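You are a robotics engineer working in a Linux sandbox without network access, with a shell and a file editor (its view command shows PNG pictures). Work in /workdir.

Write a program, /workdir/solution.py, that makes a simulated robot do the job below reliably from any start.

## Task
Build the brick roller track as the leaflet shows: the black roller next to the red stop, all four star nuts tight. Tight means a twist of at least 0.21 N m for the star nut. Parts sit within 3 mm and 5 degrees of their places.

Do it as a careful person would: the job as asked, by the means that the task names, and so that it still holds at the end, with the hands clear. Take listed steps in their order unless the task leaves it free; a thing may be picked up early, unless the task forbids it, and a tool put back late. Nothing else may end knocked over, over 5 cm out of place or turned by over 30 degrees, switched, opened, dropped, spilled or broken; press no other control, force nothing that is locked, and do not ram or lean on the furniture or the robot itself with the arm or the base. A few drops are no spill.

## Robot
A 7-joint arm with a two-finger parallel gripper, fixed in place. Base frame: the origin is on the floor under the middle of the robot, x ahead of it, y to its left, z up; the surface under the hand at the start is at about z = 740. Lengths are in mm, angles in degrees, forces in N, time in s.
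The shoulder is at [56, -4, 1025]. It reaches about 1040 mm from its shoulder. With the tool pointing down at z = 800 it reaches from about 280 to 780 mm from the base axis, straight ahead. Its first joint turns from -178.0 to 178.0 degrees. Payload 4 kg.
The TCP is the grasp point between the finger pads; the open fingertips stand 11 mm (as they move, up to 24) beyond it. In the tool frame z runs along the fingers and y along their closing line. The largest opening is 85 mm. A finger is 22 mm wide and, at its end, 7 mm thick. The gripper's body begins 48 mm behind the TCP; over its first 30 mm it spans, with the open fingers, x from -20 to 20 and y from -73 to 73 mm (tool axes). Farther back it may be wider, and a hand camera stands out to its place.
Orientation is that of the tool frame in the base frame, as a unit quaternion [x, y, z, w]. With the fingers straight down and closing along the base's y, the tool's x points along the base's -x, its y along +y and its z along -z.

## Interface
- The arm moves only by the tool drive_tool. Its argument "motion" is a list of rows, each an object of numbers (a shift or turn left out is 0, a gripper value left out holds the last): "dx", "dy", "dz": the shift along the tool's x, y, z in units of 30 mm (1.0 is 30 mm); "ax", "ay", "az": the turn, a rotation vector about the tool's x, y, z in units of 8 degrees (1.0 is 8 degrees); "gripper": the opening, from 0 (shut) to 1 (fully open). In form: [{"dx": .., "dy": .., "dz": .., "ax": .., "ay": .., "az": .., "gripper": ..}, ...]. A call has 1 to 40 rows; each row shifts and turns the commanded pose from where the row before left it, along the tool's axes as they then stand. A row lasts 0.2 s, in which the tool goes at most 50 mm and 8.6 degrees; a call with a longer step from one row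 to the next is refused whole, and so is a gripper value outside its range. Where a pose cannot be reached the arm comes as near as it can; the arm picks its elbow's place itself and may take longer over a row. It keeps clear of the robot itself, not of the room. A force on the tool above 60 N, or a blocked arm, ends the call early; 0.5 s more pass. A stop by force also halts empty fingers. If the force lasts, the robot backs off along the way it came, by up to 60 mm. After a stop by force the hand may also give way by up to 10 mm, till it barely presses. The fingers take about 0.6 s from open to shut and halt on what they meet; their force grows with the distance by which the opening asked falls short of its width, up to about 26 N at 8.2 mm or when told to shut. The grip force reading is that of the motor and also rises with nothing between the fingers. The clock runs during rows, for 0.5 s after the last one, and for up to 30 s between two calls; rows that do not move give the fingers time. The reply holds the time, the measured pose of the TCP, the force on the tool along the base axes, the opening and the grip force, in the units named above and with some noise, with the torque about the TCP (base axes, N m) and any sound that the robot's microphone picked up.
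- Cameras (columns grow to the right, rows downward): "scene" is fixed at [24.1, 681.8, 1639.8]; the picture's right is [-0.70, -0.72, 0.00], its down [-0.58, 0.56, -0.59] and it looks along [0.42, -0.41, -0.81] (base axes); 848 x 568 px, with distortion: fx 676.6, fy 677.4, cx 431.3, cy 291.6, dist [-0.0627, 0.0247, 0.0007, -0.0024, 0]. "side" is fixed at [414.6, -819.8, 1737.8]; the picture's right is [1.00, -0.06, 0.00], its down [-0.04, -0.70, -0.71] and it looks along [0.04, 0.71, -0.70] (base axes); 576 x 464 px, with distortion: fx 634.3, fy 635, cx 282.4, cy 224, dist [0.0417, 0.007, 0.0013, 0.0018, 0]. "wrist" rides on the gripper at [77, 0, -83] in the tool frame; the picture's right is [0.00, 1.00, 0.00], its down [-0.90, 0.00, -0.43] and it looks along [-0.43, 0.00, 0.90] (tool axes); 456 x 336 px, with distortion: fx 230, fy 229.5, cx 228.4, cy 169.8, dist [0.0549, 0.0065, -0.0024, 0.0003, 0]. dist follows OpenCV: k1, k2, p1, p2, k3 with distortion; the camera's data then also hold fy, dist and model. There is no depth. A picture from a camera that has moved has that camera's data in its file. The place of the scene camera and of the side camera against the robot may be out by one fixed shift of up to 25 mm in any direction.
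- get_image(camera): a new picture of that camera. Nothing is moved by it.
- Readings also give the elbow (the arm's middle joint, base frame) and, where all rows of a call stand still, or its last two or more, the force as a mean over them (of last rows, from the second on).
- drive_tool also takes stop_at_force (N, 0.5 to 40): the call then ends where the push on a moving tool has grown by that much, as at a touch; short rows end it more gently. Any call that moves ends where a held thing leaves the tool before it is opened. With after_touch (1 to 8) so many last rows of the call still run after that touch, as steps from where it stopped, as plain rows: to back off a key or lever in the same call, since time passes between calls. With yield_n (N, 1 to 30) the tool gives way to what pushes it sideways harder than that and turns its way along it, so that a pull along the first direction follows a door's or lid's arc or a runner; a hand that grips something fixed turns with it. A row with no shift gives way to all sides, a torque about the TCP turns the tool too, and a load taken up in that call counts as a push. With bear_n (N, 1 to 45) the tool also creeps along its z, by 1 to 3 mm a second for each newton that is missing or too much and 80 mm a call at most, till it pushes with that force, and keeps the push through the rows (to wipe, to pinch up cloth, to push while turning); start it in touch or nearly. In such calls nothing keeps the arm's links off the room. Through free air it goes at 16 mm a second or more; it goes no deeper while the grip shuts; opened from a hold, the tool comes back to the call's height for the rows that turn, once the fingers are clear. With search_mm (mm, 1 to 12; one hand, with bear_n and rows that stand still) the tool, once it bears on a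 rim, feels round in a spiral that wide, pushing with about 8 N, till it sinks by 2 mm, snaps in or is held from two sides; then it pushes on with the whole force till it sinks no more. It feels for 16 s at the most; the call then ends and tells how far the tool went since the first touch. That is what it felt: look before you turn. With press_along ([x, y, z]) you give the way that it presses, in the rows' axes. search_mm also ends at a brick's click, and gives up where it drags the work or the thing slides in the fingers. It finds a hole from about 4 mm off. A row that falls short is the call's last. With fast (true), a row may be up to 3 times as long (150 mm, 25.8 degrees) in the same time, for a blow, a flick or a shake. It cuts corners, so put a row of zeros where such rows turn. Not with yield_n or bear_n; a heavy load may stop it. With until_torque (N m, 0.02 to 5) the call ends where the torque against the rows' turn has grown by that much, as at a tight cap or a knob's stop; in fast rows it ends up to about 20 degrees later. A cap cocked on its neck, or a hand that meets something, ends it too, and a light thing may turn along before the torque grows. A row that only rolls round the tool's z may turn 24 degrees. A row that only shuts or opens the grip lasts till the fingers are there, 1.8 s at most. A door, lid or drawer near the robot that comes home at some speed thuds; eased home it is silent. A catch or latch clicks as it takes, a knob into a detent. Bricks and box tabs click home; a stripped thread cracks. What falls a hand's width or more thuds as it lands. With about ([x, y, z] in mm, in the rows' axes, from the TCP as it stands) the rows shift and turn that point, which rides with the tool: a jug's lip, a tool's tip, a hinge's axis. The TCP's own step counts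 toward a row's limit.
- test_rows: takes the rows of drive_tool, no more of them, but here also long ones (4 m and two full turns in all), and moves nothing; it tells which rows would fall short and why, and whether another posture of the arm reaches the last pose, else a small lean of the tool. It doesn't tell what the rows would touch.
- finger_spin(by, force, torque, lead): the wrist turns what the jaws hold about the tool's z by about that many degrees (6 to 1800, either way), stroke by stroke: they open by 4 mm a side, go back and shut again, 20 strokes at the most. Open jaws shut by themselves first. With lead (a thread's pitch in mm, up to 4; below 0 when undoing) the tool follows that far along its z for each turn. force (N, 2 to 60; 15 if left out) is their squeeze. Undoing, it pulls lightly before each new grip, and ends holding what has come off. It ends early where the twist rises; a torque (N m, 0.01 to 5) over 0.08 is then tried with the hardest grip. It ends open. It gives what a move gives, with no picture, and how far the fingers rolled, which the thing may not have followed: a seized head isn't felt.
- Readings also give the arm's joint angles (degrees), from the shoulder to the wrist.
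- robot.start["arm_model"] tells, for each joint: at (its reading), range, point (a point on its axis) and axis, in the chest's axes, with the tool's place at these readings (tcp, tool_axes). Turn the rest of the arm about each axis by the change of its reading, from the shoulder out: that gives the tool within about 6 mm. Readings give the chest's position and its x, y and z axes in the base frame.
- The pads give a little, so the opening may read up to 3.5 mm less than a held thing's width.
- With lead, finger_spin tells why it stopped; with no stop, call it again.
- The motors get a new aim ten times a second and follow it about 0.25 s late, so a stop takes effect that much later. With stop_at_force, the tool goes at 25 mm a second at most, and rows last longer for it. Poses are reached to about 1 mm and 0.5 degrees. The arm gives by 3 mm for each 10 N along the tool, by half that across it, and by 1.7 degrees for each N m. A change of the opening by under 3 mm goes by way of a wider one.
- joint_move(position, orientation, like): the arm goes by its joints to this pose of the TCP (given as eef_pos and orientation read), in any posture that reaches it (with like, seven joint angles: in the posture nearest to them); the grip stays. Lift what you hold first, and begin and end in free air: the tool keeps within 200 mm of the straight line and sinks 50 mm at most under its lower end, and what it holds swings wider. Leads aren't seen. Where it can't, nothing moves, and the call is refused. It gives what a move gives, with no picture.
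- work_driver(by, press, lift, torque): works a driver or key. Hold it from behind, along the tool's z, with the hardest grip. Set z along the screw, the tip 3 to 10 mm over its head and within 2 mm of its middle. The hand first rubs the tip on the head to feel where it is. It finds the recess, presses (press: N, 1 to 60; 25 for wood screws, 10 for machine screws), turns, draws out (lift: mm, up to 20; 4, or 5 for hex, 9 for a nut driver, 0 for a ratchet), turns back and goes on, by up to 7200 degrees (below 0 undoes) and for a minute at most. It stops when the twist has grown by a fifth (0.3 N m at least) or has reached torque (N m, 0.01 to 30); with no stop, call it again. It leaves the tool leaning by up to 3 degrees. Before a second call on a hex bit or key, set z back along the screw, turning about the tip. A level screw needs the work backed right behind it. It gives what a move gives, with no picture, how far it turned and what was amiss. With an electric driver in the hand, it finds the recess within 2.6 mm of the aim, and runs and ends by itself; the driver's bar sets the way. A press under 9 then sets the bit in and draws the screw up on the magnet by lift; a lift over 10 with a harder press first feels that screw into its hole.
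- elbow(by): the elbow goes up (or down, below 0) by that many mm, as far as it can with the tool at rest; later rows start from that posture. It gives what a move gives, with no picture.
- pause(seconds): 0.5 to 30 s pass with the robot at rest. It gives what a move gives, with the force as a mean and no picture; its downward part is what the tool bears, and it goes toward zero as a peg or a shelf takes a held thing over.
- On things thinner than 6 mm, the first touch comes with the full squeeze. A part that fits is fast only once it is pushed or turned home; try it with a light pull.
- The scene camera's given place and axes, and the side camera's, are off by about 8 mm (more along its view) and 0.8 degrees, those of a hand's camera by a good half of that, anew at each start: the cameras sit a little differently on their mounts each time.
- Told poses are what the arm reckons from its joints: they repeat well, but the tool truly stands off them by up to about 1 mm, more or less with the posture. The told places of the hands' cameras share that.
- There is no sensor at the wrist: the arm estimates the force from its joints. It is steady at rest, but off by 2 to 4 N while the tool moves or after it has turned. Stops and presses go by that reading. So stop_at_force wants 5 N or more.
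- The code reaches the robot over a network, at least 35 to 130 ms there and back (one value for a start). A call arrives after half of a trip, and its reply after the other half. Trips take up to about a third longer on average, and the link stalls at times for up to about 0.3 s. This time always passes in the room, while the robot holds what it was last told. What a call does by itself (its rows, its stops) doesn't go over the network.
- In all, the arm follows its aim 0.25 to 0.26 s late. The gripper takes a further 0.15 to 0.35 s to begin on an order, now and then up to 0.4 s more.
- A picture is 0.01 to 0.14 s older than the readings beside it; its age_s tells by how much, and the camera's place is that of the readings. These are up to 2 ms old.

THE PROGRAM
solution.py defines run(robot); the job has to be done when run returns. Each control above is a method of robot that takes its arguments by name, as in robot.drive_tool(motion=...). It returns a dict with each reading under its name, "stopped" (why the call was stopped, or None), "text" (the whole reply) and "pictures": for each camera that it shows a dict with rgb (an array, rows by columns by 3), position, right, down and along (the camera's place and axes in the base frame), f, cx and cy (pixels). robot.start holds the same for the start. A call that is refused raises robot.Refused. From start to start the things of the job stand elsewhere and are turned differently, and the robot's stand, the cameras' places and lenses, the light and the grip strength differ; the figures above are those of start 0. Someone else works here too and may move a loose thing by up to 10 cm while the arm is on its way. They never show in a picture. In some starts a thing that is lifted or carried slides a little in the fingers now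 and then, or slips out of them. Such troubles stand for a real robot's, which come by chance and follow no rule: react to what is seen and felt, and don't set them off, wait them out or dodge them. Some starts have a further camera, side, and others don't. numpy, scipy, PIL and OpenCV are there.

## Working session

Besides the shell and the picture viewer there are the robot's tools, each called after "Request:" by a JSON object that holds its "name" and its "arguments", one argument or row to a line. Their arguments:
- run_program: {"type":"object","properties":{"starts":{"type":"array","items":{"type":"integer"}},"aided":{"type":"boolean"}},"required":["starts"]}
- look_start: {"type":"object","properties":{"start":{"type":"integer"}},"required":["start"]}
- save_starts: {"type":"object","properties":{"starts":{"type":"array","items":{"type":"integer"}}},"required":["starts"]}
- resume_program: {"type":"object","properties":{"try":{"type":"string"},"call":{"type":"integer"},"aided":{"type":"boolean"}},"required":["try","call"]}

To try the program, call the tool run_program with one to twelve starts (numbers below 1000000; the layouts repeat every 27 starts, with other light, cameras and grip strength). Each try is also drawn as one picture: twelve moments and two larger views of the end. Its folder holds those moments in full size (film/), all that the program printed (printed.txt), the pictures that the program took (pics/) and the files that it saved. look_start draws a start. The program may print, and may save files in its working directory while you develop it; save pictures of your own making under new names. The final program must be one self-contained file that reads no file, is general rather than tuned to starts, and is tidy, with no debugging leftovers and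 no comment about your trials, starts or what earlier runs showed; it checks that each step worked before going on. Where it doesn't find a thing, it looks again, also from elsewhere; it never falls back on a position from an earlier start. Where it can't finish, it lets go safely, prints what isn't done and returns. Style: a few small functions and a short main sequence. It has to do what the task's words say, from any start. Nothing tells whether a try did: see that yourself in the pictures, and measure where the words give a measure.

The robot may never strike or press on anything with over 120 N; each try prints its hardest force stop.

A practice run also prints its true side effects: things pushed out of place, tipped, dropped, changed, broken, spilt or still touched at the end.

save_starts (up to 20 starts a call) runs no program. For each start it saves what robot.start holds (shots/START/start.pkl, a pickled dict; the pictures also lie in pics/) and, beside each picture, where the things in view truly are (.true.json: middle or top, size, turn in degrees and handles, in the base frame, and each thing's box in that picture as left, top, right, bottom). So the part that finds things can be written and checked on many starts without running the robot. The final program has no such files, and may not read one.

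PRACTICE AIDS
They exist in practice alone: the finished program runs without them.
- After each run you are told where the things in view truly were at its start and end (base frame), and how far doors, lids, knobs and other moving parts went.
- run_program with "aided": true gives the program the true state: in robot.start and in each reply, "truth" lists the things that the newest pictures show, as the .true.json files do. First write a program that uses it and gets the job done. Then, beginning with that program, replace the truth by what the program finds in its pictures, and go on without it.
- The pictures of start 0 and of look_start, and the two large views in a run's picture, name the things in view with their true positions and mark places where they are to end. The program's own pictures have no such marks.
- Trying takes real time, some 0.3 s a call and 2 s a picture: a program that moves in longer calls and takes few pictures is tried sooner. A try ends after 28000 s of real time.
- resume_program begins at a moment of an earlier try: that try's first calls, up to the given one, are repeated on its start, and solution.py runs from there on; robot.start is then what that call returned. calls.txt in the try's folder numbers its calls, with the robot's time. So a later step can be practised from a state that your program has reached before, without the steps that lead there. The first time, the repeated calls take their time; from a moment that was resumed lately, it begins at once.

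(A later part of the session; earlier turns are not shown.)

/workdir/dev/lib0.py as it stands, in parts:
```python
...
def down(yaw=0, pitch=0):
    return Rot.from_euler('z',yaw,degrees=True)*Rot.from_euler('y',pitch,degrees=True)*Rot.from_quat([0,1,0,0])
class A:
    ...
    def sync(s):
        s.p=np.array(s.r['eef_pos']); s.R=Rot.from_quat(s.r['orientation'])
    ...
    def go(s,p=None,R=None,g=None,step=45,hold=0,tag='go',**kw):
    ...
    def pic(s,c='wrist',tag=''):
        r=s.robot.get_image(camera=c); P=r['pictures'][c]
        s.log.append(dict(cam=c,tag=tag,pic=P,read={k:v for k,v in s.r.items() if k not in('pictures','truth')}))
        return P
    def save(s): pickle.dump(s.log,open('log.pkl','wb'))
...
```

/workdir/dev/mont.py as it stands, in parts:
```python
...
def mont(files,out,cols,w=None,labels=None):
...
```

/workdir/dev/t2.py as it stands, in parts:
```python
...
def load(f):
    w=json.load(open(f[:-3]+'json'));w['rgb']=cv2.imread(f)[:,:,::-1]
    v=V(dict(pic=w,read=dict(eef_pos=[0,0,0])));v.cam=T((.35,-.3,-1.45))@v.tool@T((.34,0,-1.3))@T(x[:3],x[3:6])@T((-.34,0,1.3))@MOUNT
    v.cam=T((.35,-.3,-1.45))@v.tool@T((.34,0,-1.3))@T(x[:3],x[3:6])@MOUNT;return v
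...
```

View /workdir/dev/a.png

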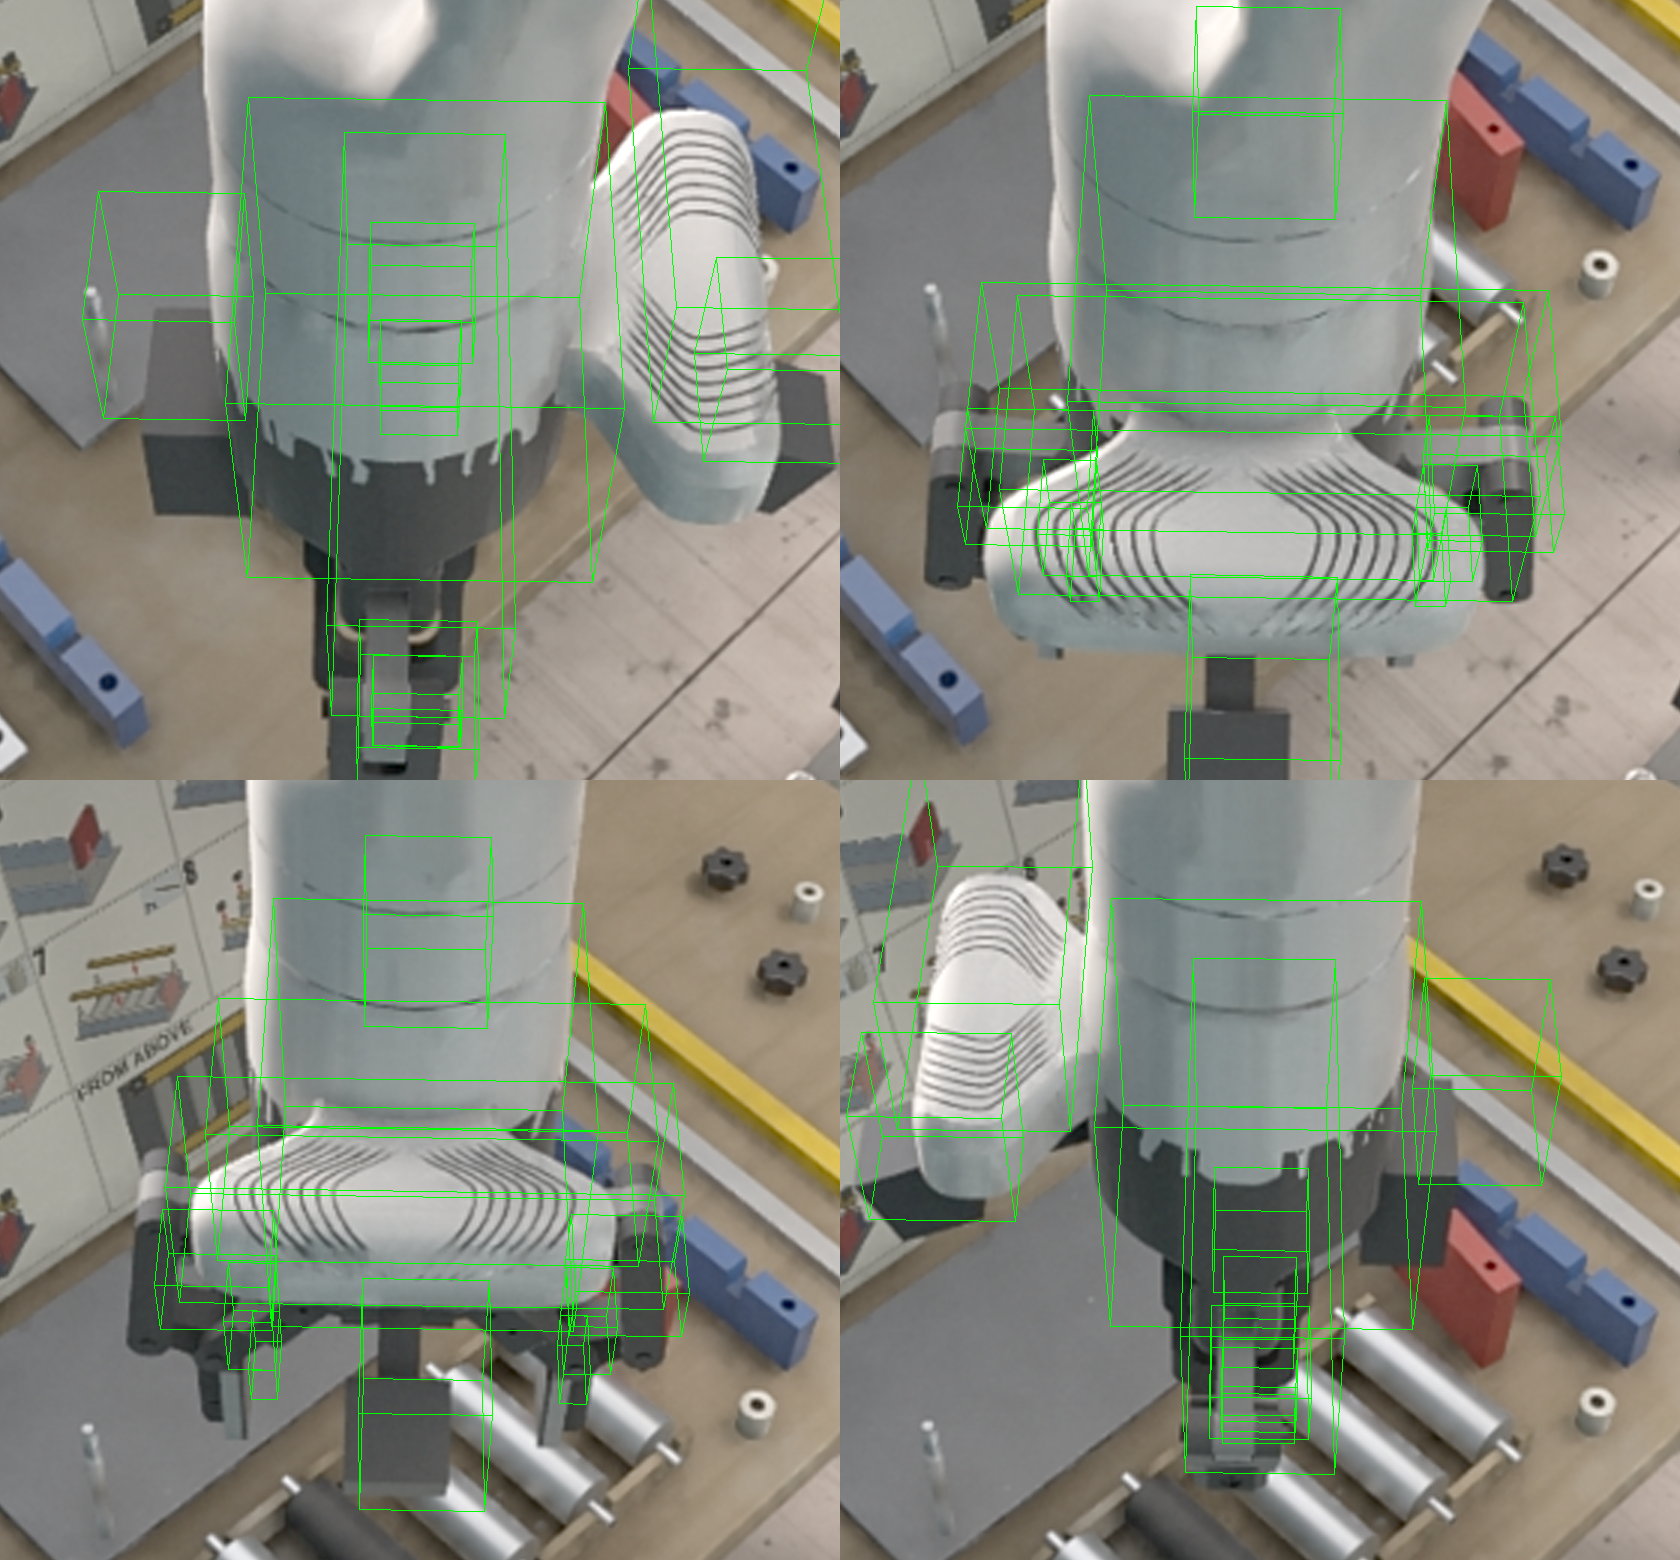

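Request:
{"name": "run_program", "arguments": {
  "starts": [13]
}}

```text
start 13: the program ran to its end; ended at 21 s after 18 calls; force stops 0; side effects: none; picture: runs/007_start13/film.png
truly, at the start (base frame, mm): track bed middle [678.0, 200.0, 791.0], turned -90.0 degrees; slotted side plate middle [597.0, 422.0, 760.0], turned 5.0 degrees; keeper bar middle [628.0, 479.0, 745.0], turned 1.0 degrees; guide rail middle [450.0, 654.0, 747.0], turned 88.0 degrees; slotted side plate middle [412.0, 221.0, 760.0], turned 91.0 degrees; keeper bar middle [673.0, -101.0, 745.0], turned -6.0 degrees; guide rail middle [671.0, -192.0, 747.0], turned -2.0 degrees; steel roller middle [505.0, 201.0, 759.0], turned -90.0 degrees; steel roller middle [505.0, 149.0, 759.0], turned -90.0 degrees; steel roller middle [505.0, 97.0, 759.0], turned -90.0 degrees; steel roller middle [505.0, 304.0, 759.0], turned -90.0 degrees; brake roller middle [505.0, 253.0, 759.0], turned -90.0 degrees; end stop middle [517.0, 36.0, 775.0], turned -78.0 degrees; spacer middle [568.0, 355.0, 750.0], turned -115.0 degrees; spacer middle [429.0, -43.0, 750.0], turned -23.0 degrees; spacer middle [852.0, 583.0, 750.0], turned 1.0 degrees
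truly, at the end (base frame, mm): track bed middle [678.0, 200.0, 791.0], turned -90.0 degrees; slotted side plate middle [597.0, 422.0, 760.0], turned 5.0 degrees; keeper bar middle [628.0, 479.0, 745.0], turned 1.0 degrees; guide rail middle [450.0, 654.0, 747.0], turned 88.0 degrees; slotted side plate middle [412.0, 221.0, 760.0], turned 91.0 degrees; keeper bar middle [673.0, -101.0, 745.0], turned -6.0 degrees; guide rail middle [671.0, -192.0, 747.0], turned -2.0 degrees; steel roller middle [505.0, 201.0, 759.0], turned -90.0 degrees; steel roller middle [505.0, 149.0, 759.0], turned -90.0 degrees; steel roller middle [505.0, 97.0, 759.0], turned -90.0 degrees; steel roller middle [505.0, 304.0, 759.0], turned -90.0 degrees; brake roller middle [505.0, 253.0, 759.0], turned -90.0 degrees; end stop middle [517.0, 36.0, 775.0], turned -78.0 degrees; spacer middle [568.0, 355.0, 750.0], turned -115.0 degrees; spacer middle [429.0, -43.0, 750.0], turned -23.0 degrees; spacer middle [852.0, 583.0, 750.0], turned 1.0 degrees
{'stopped': None, 'text': 'would fall short: row 1, 2, 3, 4 (row 1: joint 6 at its end (1 is at the shoulder); short by 78.0 mm and 0.0 degrees; no clear posture reaches the last pose from here)', 'would fall short': 'row 1, 2, 3, 4 (row 1: joint 6 at its end (1 is at the shoulder); short by 78.0 mm and 0.0 degrees; no clear posture reaches the last pose from here)', 'pictures': {}} 0.5601716041564941
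{'stopped': None, 'text': 'every row is in reach', 'every row is in reach': '', 'pictures': {}} 0.6323497295379639
go t 2.7 cmd [ 400. -200. 1060.] err [-0.6 -0.4 -0.6] [ 0.11 -0.03 -0.27] F [-2.3, 0.9, -2.4] T [-0.14, -0.49, -0.01] w 85.1 0.0 [-77.0, 24.6, -68.3, 89.0, 22.9, 82.1, 157.1] None
go t 4.9 cmd [ 450.   50. 1060.] err [ 0.2  0.4 -0.3] [ 0.    0.   -0.11] F [0.2, -0.4, -0.4] T [0.08, -0.2, 0.05] w 85.1 0.0 [-40.5, 26.4, -72.3, 89.1, 25.3, 83.1, 146.8] None
go t 7.1 cmd [ 430.  300. 1060.] err [ 0.3  0.4 -0.5] [-0.23  0.   -0.11] F [-0.9, 0.8, -2.3] T [-0.22, -0.08, 0.03] w 85.1 0.0 [6.4, 34.6, -60.9, 73.2, 29.8, 88.6, 116.7] None
go t 9.3 cmd [ 350.  520. 1040.] err [ 0.6  0.1 -0.3] [ 0.08  0.14 -0.09] F [-1.6, -1.2, -2.3] T [0.35, -0.34, 0.17] w 85.1 0.0 [42.7, 51.0, -58.5, 44.6, 42.0, 99.3, 129.8] None
go t 13.8 cmd [450. 500. 980.] err [0.9 0.2 0.5] [ 0.24 -0.15  0.08] F [-3.3, 3.8, -2.7] T [-0.61, -0.5, 0.1] w 85.1 0.1 [23.5, 39.0, -39.4, 77.6, 15.8, 48.1, 20.6] None
go t 16.0 cmd [520. 250. 980.] err [ 0.2 -0.1 -0.2] [-0.01  0.05 -0.24] F [-1.8, 3.5, -1.8] T [-0.5, -0.6, 0.2] w 85.1 0.0 [-17.6, 38.3, -54.9, 87.5, 10.2, 56.0, 57.7] None
go t 18.2 cmd [520.   0. 980.] err [ 0.2 -0.2 -0.8] [-0.01  0.05 -0.24] F [-2.9, 3.4, -0.6] T [-0.84, -0.64, 0.0] w 85.1 0.1 [-49.9, 41.0, -60.2, 86.9, 10.5, 68.7, 83.5] None
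go t 20.6 cmd [ 480. -250.  980.] err [0.  0.1 0.1] [ 0.08 -0.1  -0.08] F [-1.7, 4.9, -1.2] T [-0.58, -0.31, 0.13] w 85.1 0.1 [-69.6, 47.7, -55.3, 70.9, 13.2, 83.9, 100.9] None
```

```bash
cd /workdir; ls; ls dev runs; cat dev/lib0.py dev/geo.py dev/ba1.py dev/mont.py; cat solution.py
```

```text
dev
pics
runs
shots
solution.py
start0
dev:
__pycache__
a.png
b.png
ba1.npy
ba1.py
geo.py
lib0.py
m0.png
m1.png
m2.png
mont.py
t1.py
t2.py
t3.py

runs:
002_start1
004_start0
005_start0
006_start0
007_start13
import numpy as np, pickle, os, sys, time
from scipy.spatial.transform import Rotation as Rot
np.set_printoptions(precision=2,suppress=True,linewidth=200)
def down(yaw=0, pitch=0):
    return Rot.from_euler('z',yaw,degrees=True)*Rot.from_euler('y',pitch,degrees=True)*Rot.from_quat([0,1,0,0])
class A:
    def __init__(s,robot):
        s.robot=robot; s.r=robot.start; s.sync(); s.log=[]; s.g=1
    def sync(s):
        s.p=np.array(s.r['eef_pos']); s.R=Rot.from_quat(s.r['orientation'])
    def show(s,tag=''):
        r=s.r
        print(tag,'t',r['time'],'cmd',s.p,'err',np.array(r['eef_pos'])-s.p,(Rot.from_quat(r['orientation'])*s.R.inv()).as_rotvec(degrees=True),'F',r['wrist_force'],'T',r['ft_torque'],'w',r['width'],r['grasp_force'],r['joint angles'],r['stopped'])
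    def go(s,p=None,R=None,g=None,step=45,hold=0,tag='go',**kw):
        p=s.p if p is None else np.array(p,float); R=s.R if R is None else R
        p0,R0=s.p,s.R; rv=(R0.inv()*R).as_rotvec(degrees=True)
        n=int(max(1,np.ceil(np.linalg.norm(p-p0)/step),np.ceil(np.linalg.norm(rv)/8)))
        rows=[]
        for i in range(n):
            Ri=R0*Rot.from_rotvec(rv*i/n,degrees=True)
            d=Ri.inv().apply((p-p0)/n)/30; a=rv/n/8
            rows.append(dict(dx=d[0],dy=d[1],dz=d[2],ax=a[0],ay=a[1],az=a[2]))
        if g is not None: rows[0]['gripper']=g/85
        rows+=[{'dx':0}]*hold
        s.r=s.robot.drive_tool(motion=rows,**kw); s.p,s.R=p,R
        s.show(tag)
        return s.r
    def pic(s,c='wrist',tag=''):
        r=s.robot.get_image(camera=c); P=r['pictures'][c]
        s.log.append(dict(cam=c,tag=tag,pic=P,read={k:v for k,v in s.r.items() if k not in('pictures','truth')}))
        return P
    def save(s): pickle.dump(s.log,open('log.pkl','wb'))
CAM=np.array([77,0,-83.]); ALONG=np.array([-0.4308,0,0.9024])
def view(a,target,dist,yaw,pitch,tag='',via=None,up=0):
    R=down(yaw,pitch)
    d=Rot.from_euler('y',up,degrees=True).apply(ALONG)
    p=np.array(target)-R.apply(CAM+dist*d)
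    if via:
        a.go([a.p[0],a.p[1],max(via,a.p[2])]); a.go([p[0],p[1],max(via,p[2])],R)
    a.go(p,R,hold=3,tag=tag); return a.pic(tag=tag)
import numpy as np, cv2, pickle
from scipy.spatial.transform import Rotation as Rot
from scipy.optimize import least_squares
np.set_printoptions(precision=2,suppress=True,linewidth=200)
def T(p=(0,0,0),rv=(0,0,0)):
    M=np.eye(4);M[:3,:3]=Rot.from_rotvec(rv,degrees=True).as_matrix();M[:3,3]=p;return M
def ap(M,p): return np.asarray(p)@M[:3,:3].T+M[:3,3]
MOUNT=np.eye(4);MOUNT[:3,:3]=np.array([[0,1,0],[-.9027,0,-.4303],[-.4303,0,.9027]]).T;MOUNT[:3,3]=[77.2,0,-84.4]
class V:
    def __init__(s,l):
        w=l['pic'];s.w=w;s.rgb=w['rgb'].astype(np.float32);s.read=l['read']
        s.told=np.eye(4);s.told[:3,:3]=Rot.from_matrix(np.array([w['right'],w['down'],w['along']]).T).as_matrix();s.told[:3,3]=w['position']
        s.tool=s.told@np.linalg.inv(MOUNT)
        s.tool2=s.tool.copy();s.tool2[:3,3]=s.read['eef_pos']
        s.cam=s.told
    def px(s,p,cam=None):
        cam=s.cam if cam is None else cam
        q=(np.asarray(p,float)-cam[:3,3])@cam[:3,:3];z=np.maximum(q[...,2],1);x=q[...,0]/z;y=q[...,1]/z
        k1,k2,p1,p2,k3=s.w['dist'];r=x*x+y*y;d=1+k1*r+k2*r*r
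        return np.stack([s.w['f']*(x*d+2*p1*x*y+p2*(r+2*x*x))+s.w['cx'],s.w['fy']*(y*d+p1*(r+2*y*y)+2*p2*x*y)+s.w['cy']],-1)
    def ortho(s,M,xr,yr,res=0.25):
        X,Y=np.meshgrid(np.arange(*xr,res),np.arange(*yr,res));uv=s.px(ap(M,np.stack([X,Y,0*X],-1))).astype(np.float32)
        return cv2.remap(s.rgb,uv[...,0],uv[...,1],cv2.INTER_CUBIC)
def circle(c,r,n=24):
    a=np.arange(n)*2*np.pi/n;return np.c_[c[0]+r*np.cos(a),c[1]+r*np.sin(a),0*a+c[2]],np.c_[-np.sin(a),np.cos(a),0*a]
def line(a,b,n):
    a,b=np.array(a,float),np.array(b,float);t=(np.arange(n)+.5)/n;return a+t[:,None]*(b-a),np.tile((b-a)/np.linalg.norm(b-a),(n,1))
def rect(l,w,z,step=6):
    c=[(l/2,-w/2,z),(l/2,w/2,z),(-l/2,w/2,z),(-l/2,-w/2,z)]
    return cat([line(c[i],c[(i+1)%4],int(max(2,(w if i%2==0 else l)/step))) for i in range(4)])
def cat(L): return np.vstack([l[0] for l in L]),np.vstack([l[1] for l in L])
FING=np.array([(0,335),(0,270),(80,260),(125,195),(160,195),(160,245),(120,335)]),np.array([(455,335),(455,270),(390,260),(340,195),(305,195),(305,245),(350,335)])
MASK=np.ones((336,456),np.uint8);cv2.fillPoly(MASK,FING,0)
def edges(v,p,t,R,ch=None):
    uv=v.px(p);d=v.px(p+.1*t)-uv;d/=np.linalg.norm(d,axis=1,keepdims=True)+1e-9;n=np.c_[-d[:,1],d[:,0]]
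    s=np.arange(-R-1,R+1.01,.5);g=(uv[:,None]+s[None,:,None]*n[:,None]).astype(np.float32)
    pr=sum(cv2.remap(v.rgb,(g[...,0]+k*d[:,:1]).astype(np.float32),(g[...,1]+k*d[:,1:]).astype(np.float32),cv2.INTER_CUBIC) for k in(-.7,0,.7))/3
    gr=pr[:,3:]-pr[:,:-3];s=(s[3:]+s[:-3])/2
    m=np.linalg.norm(gr,axis=2) if ch is None else gr@np.array(ch)
    k=np.argmax(m*np.exp(-.5*(s/R)**2),1);ok=(k>0)&(k<len(s)-1);k=np.clip(k,1,len(s)-2);i=np.arange(len(k))
    a,b,c=m[i,k-1],m[i,k],m[i,k+1];o=s[k]+.5*np.clip(.5*(a-c)/np.minimum(a-2*b+c,-1e-6),-1,1)
    ok&=(uv[:,0]>R+2)&(uv[:,0]<453-R)&(uv[:,1]>R+2)&(uv[:,1]<333-R)&(b>3)
    u=np.clip(uv,0,[455,335]).astype(int);ok&=MASK[u[:,1],u[:,0]]>0
    return uv+o[:,None]*n,n,ok,b
def draw(v,P,k=2,found=None):
    im=cv2.resize(v.rgb[:,:,::-1],None,fx=k,fy=k,interpolation=cv2.INTER_CUBIC).clip(0,255).astype(np.uint8)
    for u in v.px(P):
        if abs(u).max()<1e4: cv2.circle(im,tuple(np.round(((u+.5)*k-.5)*8).astype(int).tolist()),6,(0,255,0),-1,cv2.LINE_AA,3)
    for u in ([] if found is None else found): cv2.circle(im,tuple(np.round(((u+.5)*k-.5)*8).astype(int).tolist()),6,(0,0,255),-1,cv2.LINE_AA,3)
    return im
def grid(im,xr,yr,res,step=10):
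    im=im[:,:,::-1].clip(0,255).astype(np.uint8).copy()
    for X in np.arange(np.ceil(xr[0]/step)*step,xr[1],step):
        u=int(round((X-xr[0])/res));cv2.line(im,(u,0),(u,8),(0,255,0));cv2.putText(im,str(int(X)),(u-8,20),0,.35,(0,255,0))
    for Y in np.arange(np.ceil(yr[0]/step)*step,yr[1],step):
        u=int(round((Y-yr[0])/res));cv2.line(im,(0,u),(8,u),(0,255,0));cv2.putText(im,str(int(Y)),(10,u+4),0,.35,(0,255,0))
    return im
def ray(v,u):
    K=np.array([[v.w['f'],0,v.w['cx']],[0,v.w['fy'],v.w['cy']],[0,0,1]])
    q=cv2.undistortPoints(np.array([[u]],float),K,np.array(v.w['dist'],float))[0,0];d=v.cam[:3,:3]@[q[0],q[1],1];return v.cam[:3,3],d/np.linalg.norm(d)
def onz(v,u,z):
    o,d=ray(v,u);return o+d*(z-o[2])/d[2]
def tri(rs):
    A=sum(np.eye(3)-np.outer(d,d) for o,d in rs);return np.linalg.solve(A,sum((np.eye(3)-np.outer(d,d))@o for o,d in rs))
from geo import *
from mont import mont
import sys
L=pickle.load(open('/workdir/runs/006_start0/log.pkl','rb'))
Vs=[V(l) for l in L[:19]]
names='cx cy cz rx ry rz bx by byaw ztop L W sx sy sz tipr px py pz pr'.split()
x=np.array([0,0,0,0,0,0,578,250,-90,746,330,150,135,58,843,2.8,142,28,762,2.])
def model(x):
    B=T((x[6],x[7],0),(0,0,x[8]))
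    parts=[(rect(x[10],x[11],x[9]),(1,0,-1)),(cat([circle((a*x[12],b*x[13],x[14]),x[15],12) for a in(1,-1) for b in (1,-1)]),(-.58,-.58,-.58)),(cat([circle((x[16],b*x[17],x[18]),x[19],10) for b in (1,-1)]),(-.58,-.58,-.58))]
    return [(ap(B,p),t@B[:3,:3].T,c) for (p,t),c in parts]
for src in ('tool','tool2'):
  for it,R in enumerate([10,8,5,4,3,3,2,2,2]):
    obs=[]
    for v in Vs:
        v.cam=getattr(v,src)@T(x[:3],x[3:6])@MOUNT
        obs.append([edges(v,p,t,R if j==0 else min(R,3),c) for j,(p,t,c) in enumerate(model(x))])
    free=list(range(10)) if it<3 else list(range(20))
    def res(y,split=False):
        z=x.copy();z[free]=y;M=model(z);out=[]
        for v,o in zip(Vs,obs):
            cam=getattr(v,src)@T(z[:3],z[3:6])@MOUNT
            out.append([(((v.px(p,cam)-e[0])*e[1]).sum(1))[e[2]] for j,((p,t,c),e) in enumerate(zip(M,o)) if it>=3 or j==0])
        return out if split else np.concatenate([np.concatenate(o) for o in out])
    r=least_squares(res,x[free],loss='cauchy',f_scale=R/5);x[free]=r.x
  print(src,dict(zip(names,x.round(2).tolist())),np.median(abs(r.fun)))
  print(np.array([[np.median(abs(q)) if len(q) else 0 for q in o] for o in res(r.x,True)]).T)
np.save('/workdir/dev/ba1.npy',x)
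mont([draw(Vs[i],np.vstack([m[0] for m in model(x)])) for i in (1,6,10,15,17,18)],'/workdir/dev/a.png',2)
import cv2,numpy as np,sys,glob,os
def mont(files,out,cols,w=None,labels=None):
    ims=[cv2.imread(f) if isinstance(f,str) else f for f in files]
    w=w or ims[0].shape[1]
    h=int(ims[0].shape[0]*w/ims[0].shape[1])
    o=[]
    for i,im in enumerate(ims):
        im=cv2.resize(im,(w,h),interpolation=cv2.INTER_AREA if im.shape[1]>w else cv2.INTER_CUBIC)
        if labels: cv2.putText(im,str(labels[i]),(5,20),0,0.7,(0,255,0),2)
        o.append(im)
    while len(o)%cols:o.append(np.zeros_like(o[0]))
    cv2.imwrite(out,np.vstack([np.hstack(o[i:i+cols]) for i in range(0,len(o),cols)]))
import sys; sys.path.insert(0,'/workdir/dev')
from lib0 import *
def run(robot):
    a=A(robot)
    a.log.append(dict(cam='wrist',tag='start',pic=robot.start['pictures']['wrist'],read={k:v for k,v in robot.start.items() if k not in('pictures','truth')}))
    t=time.time()
    r=robot.test_rows(motion=[dict(dx=-10),dict(az=-11),dict(dx=-10),dict(az=30)]); print(r,time.time()-t)
    r=robot.test_rows(motion=[dict(dx=-1),dict(az=1)]); print(r,time.time()-t)
    for p,yaw,pitch in [((400,-200,1060),-30,0),((450,50,1060),0,0),((430,300,1060),0,0),((350,520,1040),30,0)]:
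        a.go(p,down(yaw,pitch),hold=2); a.pic(tag='survey')
    for p,yaw,pitch in [((450,500,980),-100,25),((520,250,980),-90,25),((520,0,980),-90,25),((480,-250,980),-100,25)]:
        a.go(p,down(yaw,pitch),hold=2); a.pic(tag='survey2')
    a.save()
```

View /workdir/start0/pics/000_scene.png

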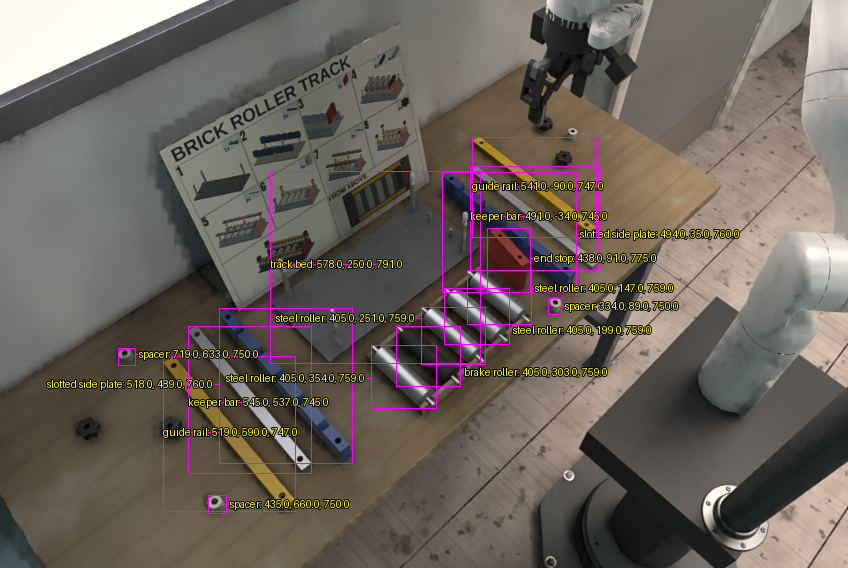

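```bash
cd /workdir/dev; cat > t4.py <<'E'
from geo import *
from mont import mont
L=pickle.load(open('/workdir/runs/007_start13/log.pkl','rb'))
mont([l['pic']['rgb'][:,:,::-1].copy() for l in L],'a.png',3,560,[l['tag'] for l in L])
E
python t4.py; python - <<'E'
import json,glob
for s in range(27):
    f=sorted(glob.glob(f'/workdir/shots/{s}/pics/*scene*.true.json')+glob.glob(f'/workdir/shots/{s}/*scene*.true.json'))
    if s==0: print(f, open(f[0]).read()[:1500])
E
```

```text
['/workdir/shots/0/pics/000_scene.true.json'] {"time_s": 0.0, "things": [{"name": "track bed", "centre": [578.0, 250.0, 791.0], "size": [330.0, 150.0, 103.0], "yaw": -90.0, "tilt": 0, "foot_top_z": [740.0, 843.0], "box": [270, 171, 480, 363]}, {"name": "slotted side plate", "centre": [518.0, 489.0, 760.0], "size": [300.0, 16.0, 40.0], "yaw": -1.0, "tilt": 0, "foot_top_z": [740.0, 780.0], "box": [219, 308, 352, 463]}, {"name": "keeper bar", "centre": [545.0, 537.0, 745.0], "size": [300.0, 16.0, 10.0], "yaw": -2.0, "tilt": 0, "foot_top_z": [740.0, 750.0], "box": [188, 326, 311, 473]}, {"name": "guide rail", "centre": [519.0, 590.0, 747.0], "size": [300.0, 18.0, 14.0], "yaw": 0.0, "tilt": 0, "foot_top_z": [740.0, 754.0], "box": [163, 356, 295, 511]}, {"name": "slotted side plate", "centre": [494.0, 35.0, 760.0], "size": [300.0, 16.0, 40.0], "yaw": -2.0, "tilt": 0, "foot_top_z": [740.0, 780.0], "box": [442, 172, 576, 292]}, {"name": "keeper bar", "centre": [491.0, -34.0, 745.0], "size": [300.0, 16.0, 10.0], "yaw": -3.0, "tilt": 0, "foot_top_z": [740.0, 750.0], "box": [470, 166, 598, 270]}, {"name": "guide rail", "centre": [541.0, -90.0, 747.0], "size": [300.0, 18.0, 14.0], "yaw": -3.0, "tilt": 0, "foot_top_z": [740.0, 754.0], "box": [472, 137, 596, 237]}, {"name": "steel roller", "centre": [405.0, 251.0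, 759.0], "size": [32.0, 134.0, 32.0], "yaw": -90.0, "tilt": 9, "foot_top_z": [741.0, 777.0], "box": [421, 307, 485, 364]}, {"name": "steel roller", "centre": [405.0, 199.0, 759.0], "size": [32.0, 134.0, 32.0], "yaw": -90.0, "
```

View /workdir/dev/a.png

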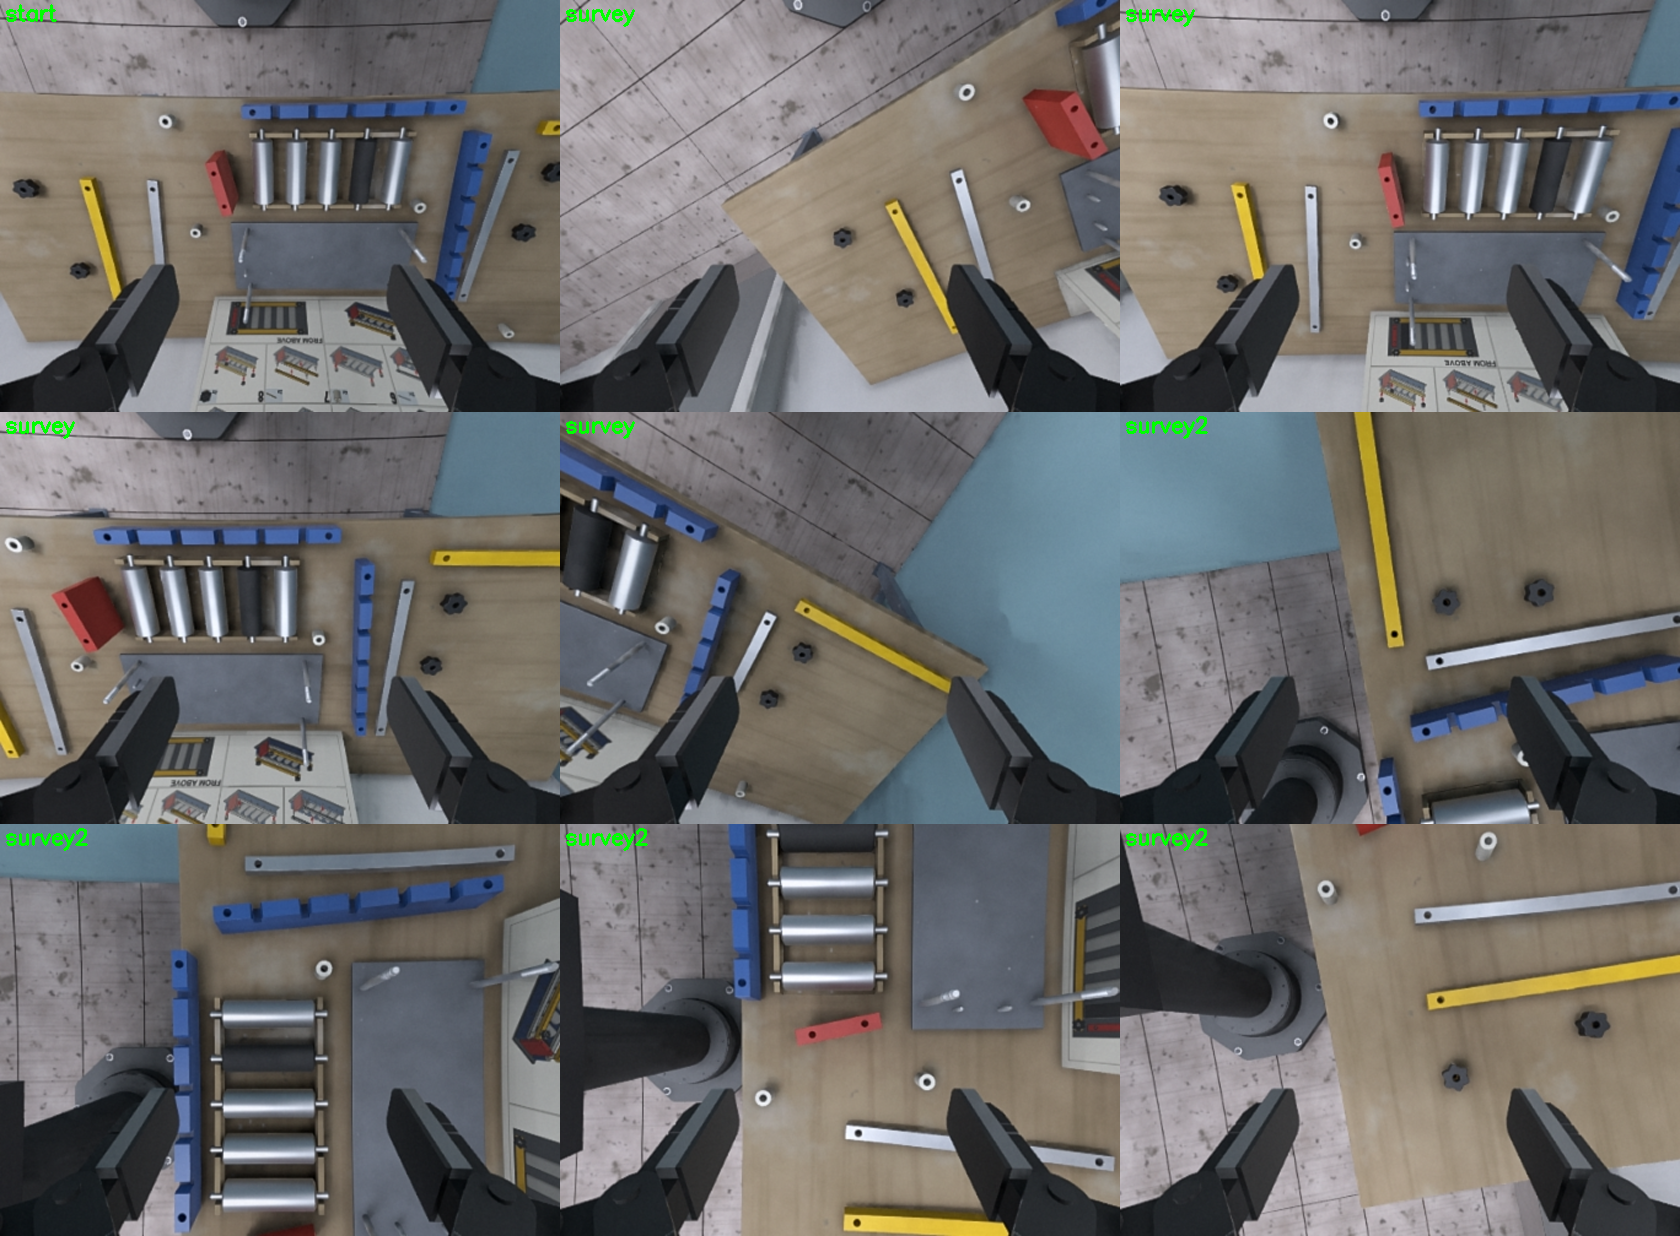

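```bash
cd /workdir; cat > solution.py <<'E'
import sys; sys.path.insert(0,'/workdir/dev')
from lib0 import *
import lib0
A.show=lambda s,tag='':None
def tip(w): return 24-57*(1-np.sqrt(1-((w/2-6)/57)**2))
def truth(a,cam='scene'):
    r=a.robot.get_image(camera=cam); return r['truth']
def things(t): return t['things'] if isinstance(t,dict) else t
def run(robot):
    a=A(robot)
    a.log.append(dict(cam='wrist',tag='start',pic=robot.start['pictures']['wrist'],read={k:v for k,v in robot.start.items() if k not in('pictures',)}))
    a.log.append(dict(cam='scene',tag='start',pic=robot.start['pictures']['scene'],read={}))
    for p,yaw,pitch in [((400,-200,1060),-20,0),((450,80,1060),0,0),((450,330,1060),0,0),((380,560,1060),10,0),((480,520,1080),-150,25),((560,250,1090),-175,25),((560,-120,1080),-200,25)]:
        a.go(p,down(yaw,pitch),hold=2); a.pic(tag='survey')
    a.go((450,100,1000),down(-90,0),hold=2)
    T0=things(truth(a)); a.log.append(dict(truth=T0)); a.save()
    def near(name,c):
        L=[t for t in things(truth(a)) if t['name']==name]
        return min(L,key=lambda t:np.linalg.norm(np.array(t['centre'])-c)) if L else None
    for name,w in (('slotted side plate',16),('keeper bar',16),('guide rail',18),('spacer',18),('end stop',16)):
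        L=[t for t in T0 if t['name']==name]
        if not L: continue
        t=min(L,key=lambda t:np.hypot(t['centre'][0]-60,t['centre'][1]))
        c=np.array(t['centre'])
        if np.hypot(c[0]-60,c[1])>660: continue
        az=np.degrees(np.arctan2(c[1],c[0]-60))
        yaw=t['yaw']+(90 if name=='end stop' and t['size'][0]<t['size'][1] else 0)
        yaw=(yaw-az+160)%180-160+az
        top=t['foot_top_z'][1]; z=max(742,top-20)+tip(w)
        a.go([c[0],c[1],900],down(yaw),g=w+14,hold=2)
        t2=near(name,c)
        if t2 is None: continue
        if np.linalg.norm(np.array(t2['centre'])-c)>1.5:
            print('MOVED',name,c,t['yaw'],t2['centre'],t2['yaw'],a.r['time']); continue
        a.go([c[0],c[1],top+30],hold=1)
        t2=near(name,c)
        if t2 is None or np.linalg.norm(np.array(t2['centre'])-c)>1.5:
            print('MOVED2',name,c,t['yaw'],t2 and t2['centre'],a.r['time']); a.go([c[0],c[1],900]); continue
        a.go([c[0],c[1],z],step=15,hold=1,stop_at_force=12)
        if a.r['stopped']: print('stopped',name,a.r['stopped'][:40]); a.sync(); a.go([c[0],c[1],900]); continue
        a.go(g=0,hold=4); f0=a.r['wrist_force'][2]
        out=[]
        for k,dp in enumerate([(0,0,40),(0,0,130),(-40,80,150),(40,-80,150),(0,0,130),(0,0,60)]):
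            a.go(np.array([c[0],c[1],z])+dp,hold=2)
            t2=near(name,a.p)
            if t2: out.append('%s y%d t%d w%.1f'%(np.round(a.R.inv().apply(np.array(t2['centre'])-a.r['eef_pos'])).astype(int),t2['yaw'],t2['tilt'],a.r['width']))
            if k in(1,4): a.pic(tag=name)
        print(name[:7],'F%.1f'%(a.r['wrist_force'][2]-f0),a.r['grasp_force'],'|'.join(out))
        a.go([c[0],c[1],z],step=15,stop_at_force=8)
        if a.r['stopped']: a.sync()
        a.go(g=w+14,hold=3); a.go([c[0],c[1],900])
    a.save()
E
```

```text
(no output)
```

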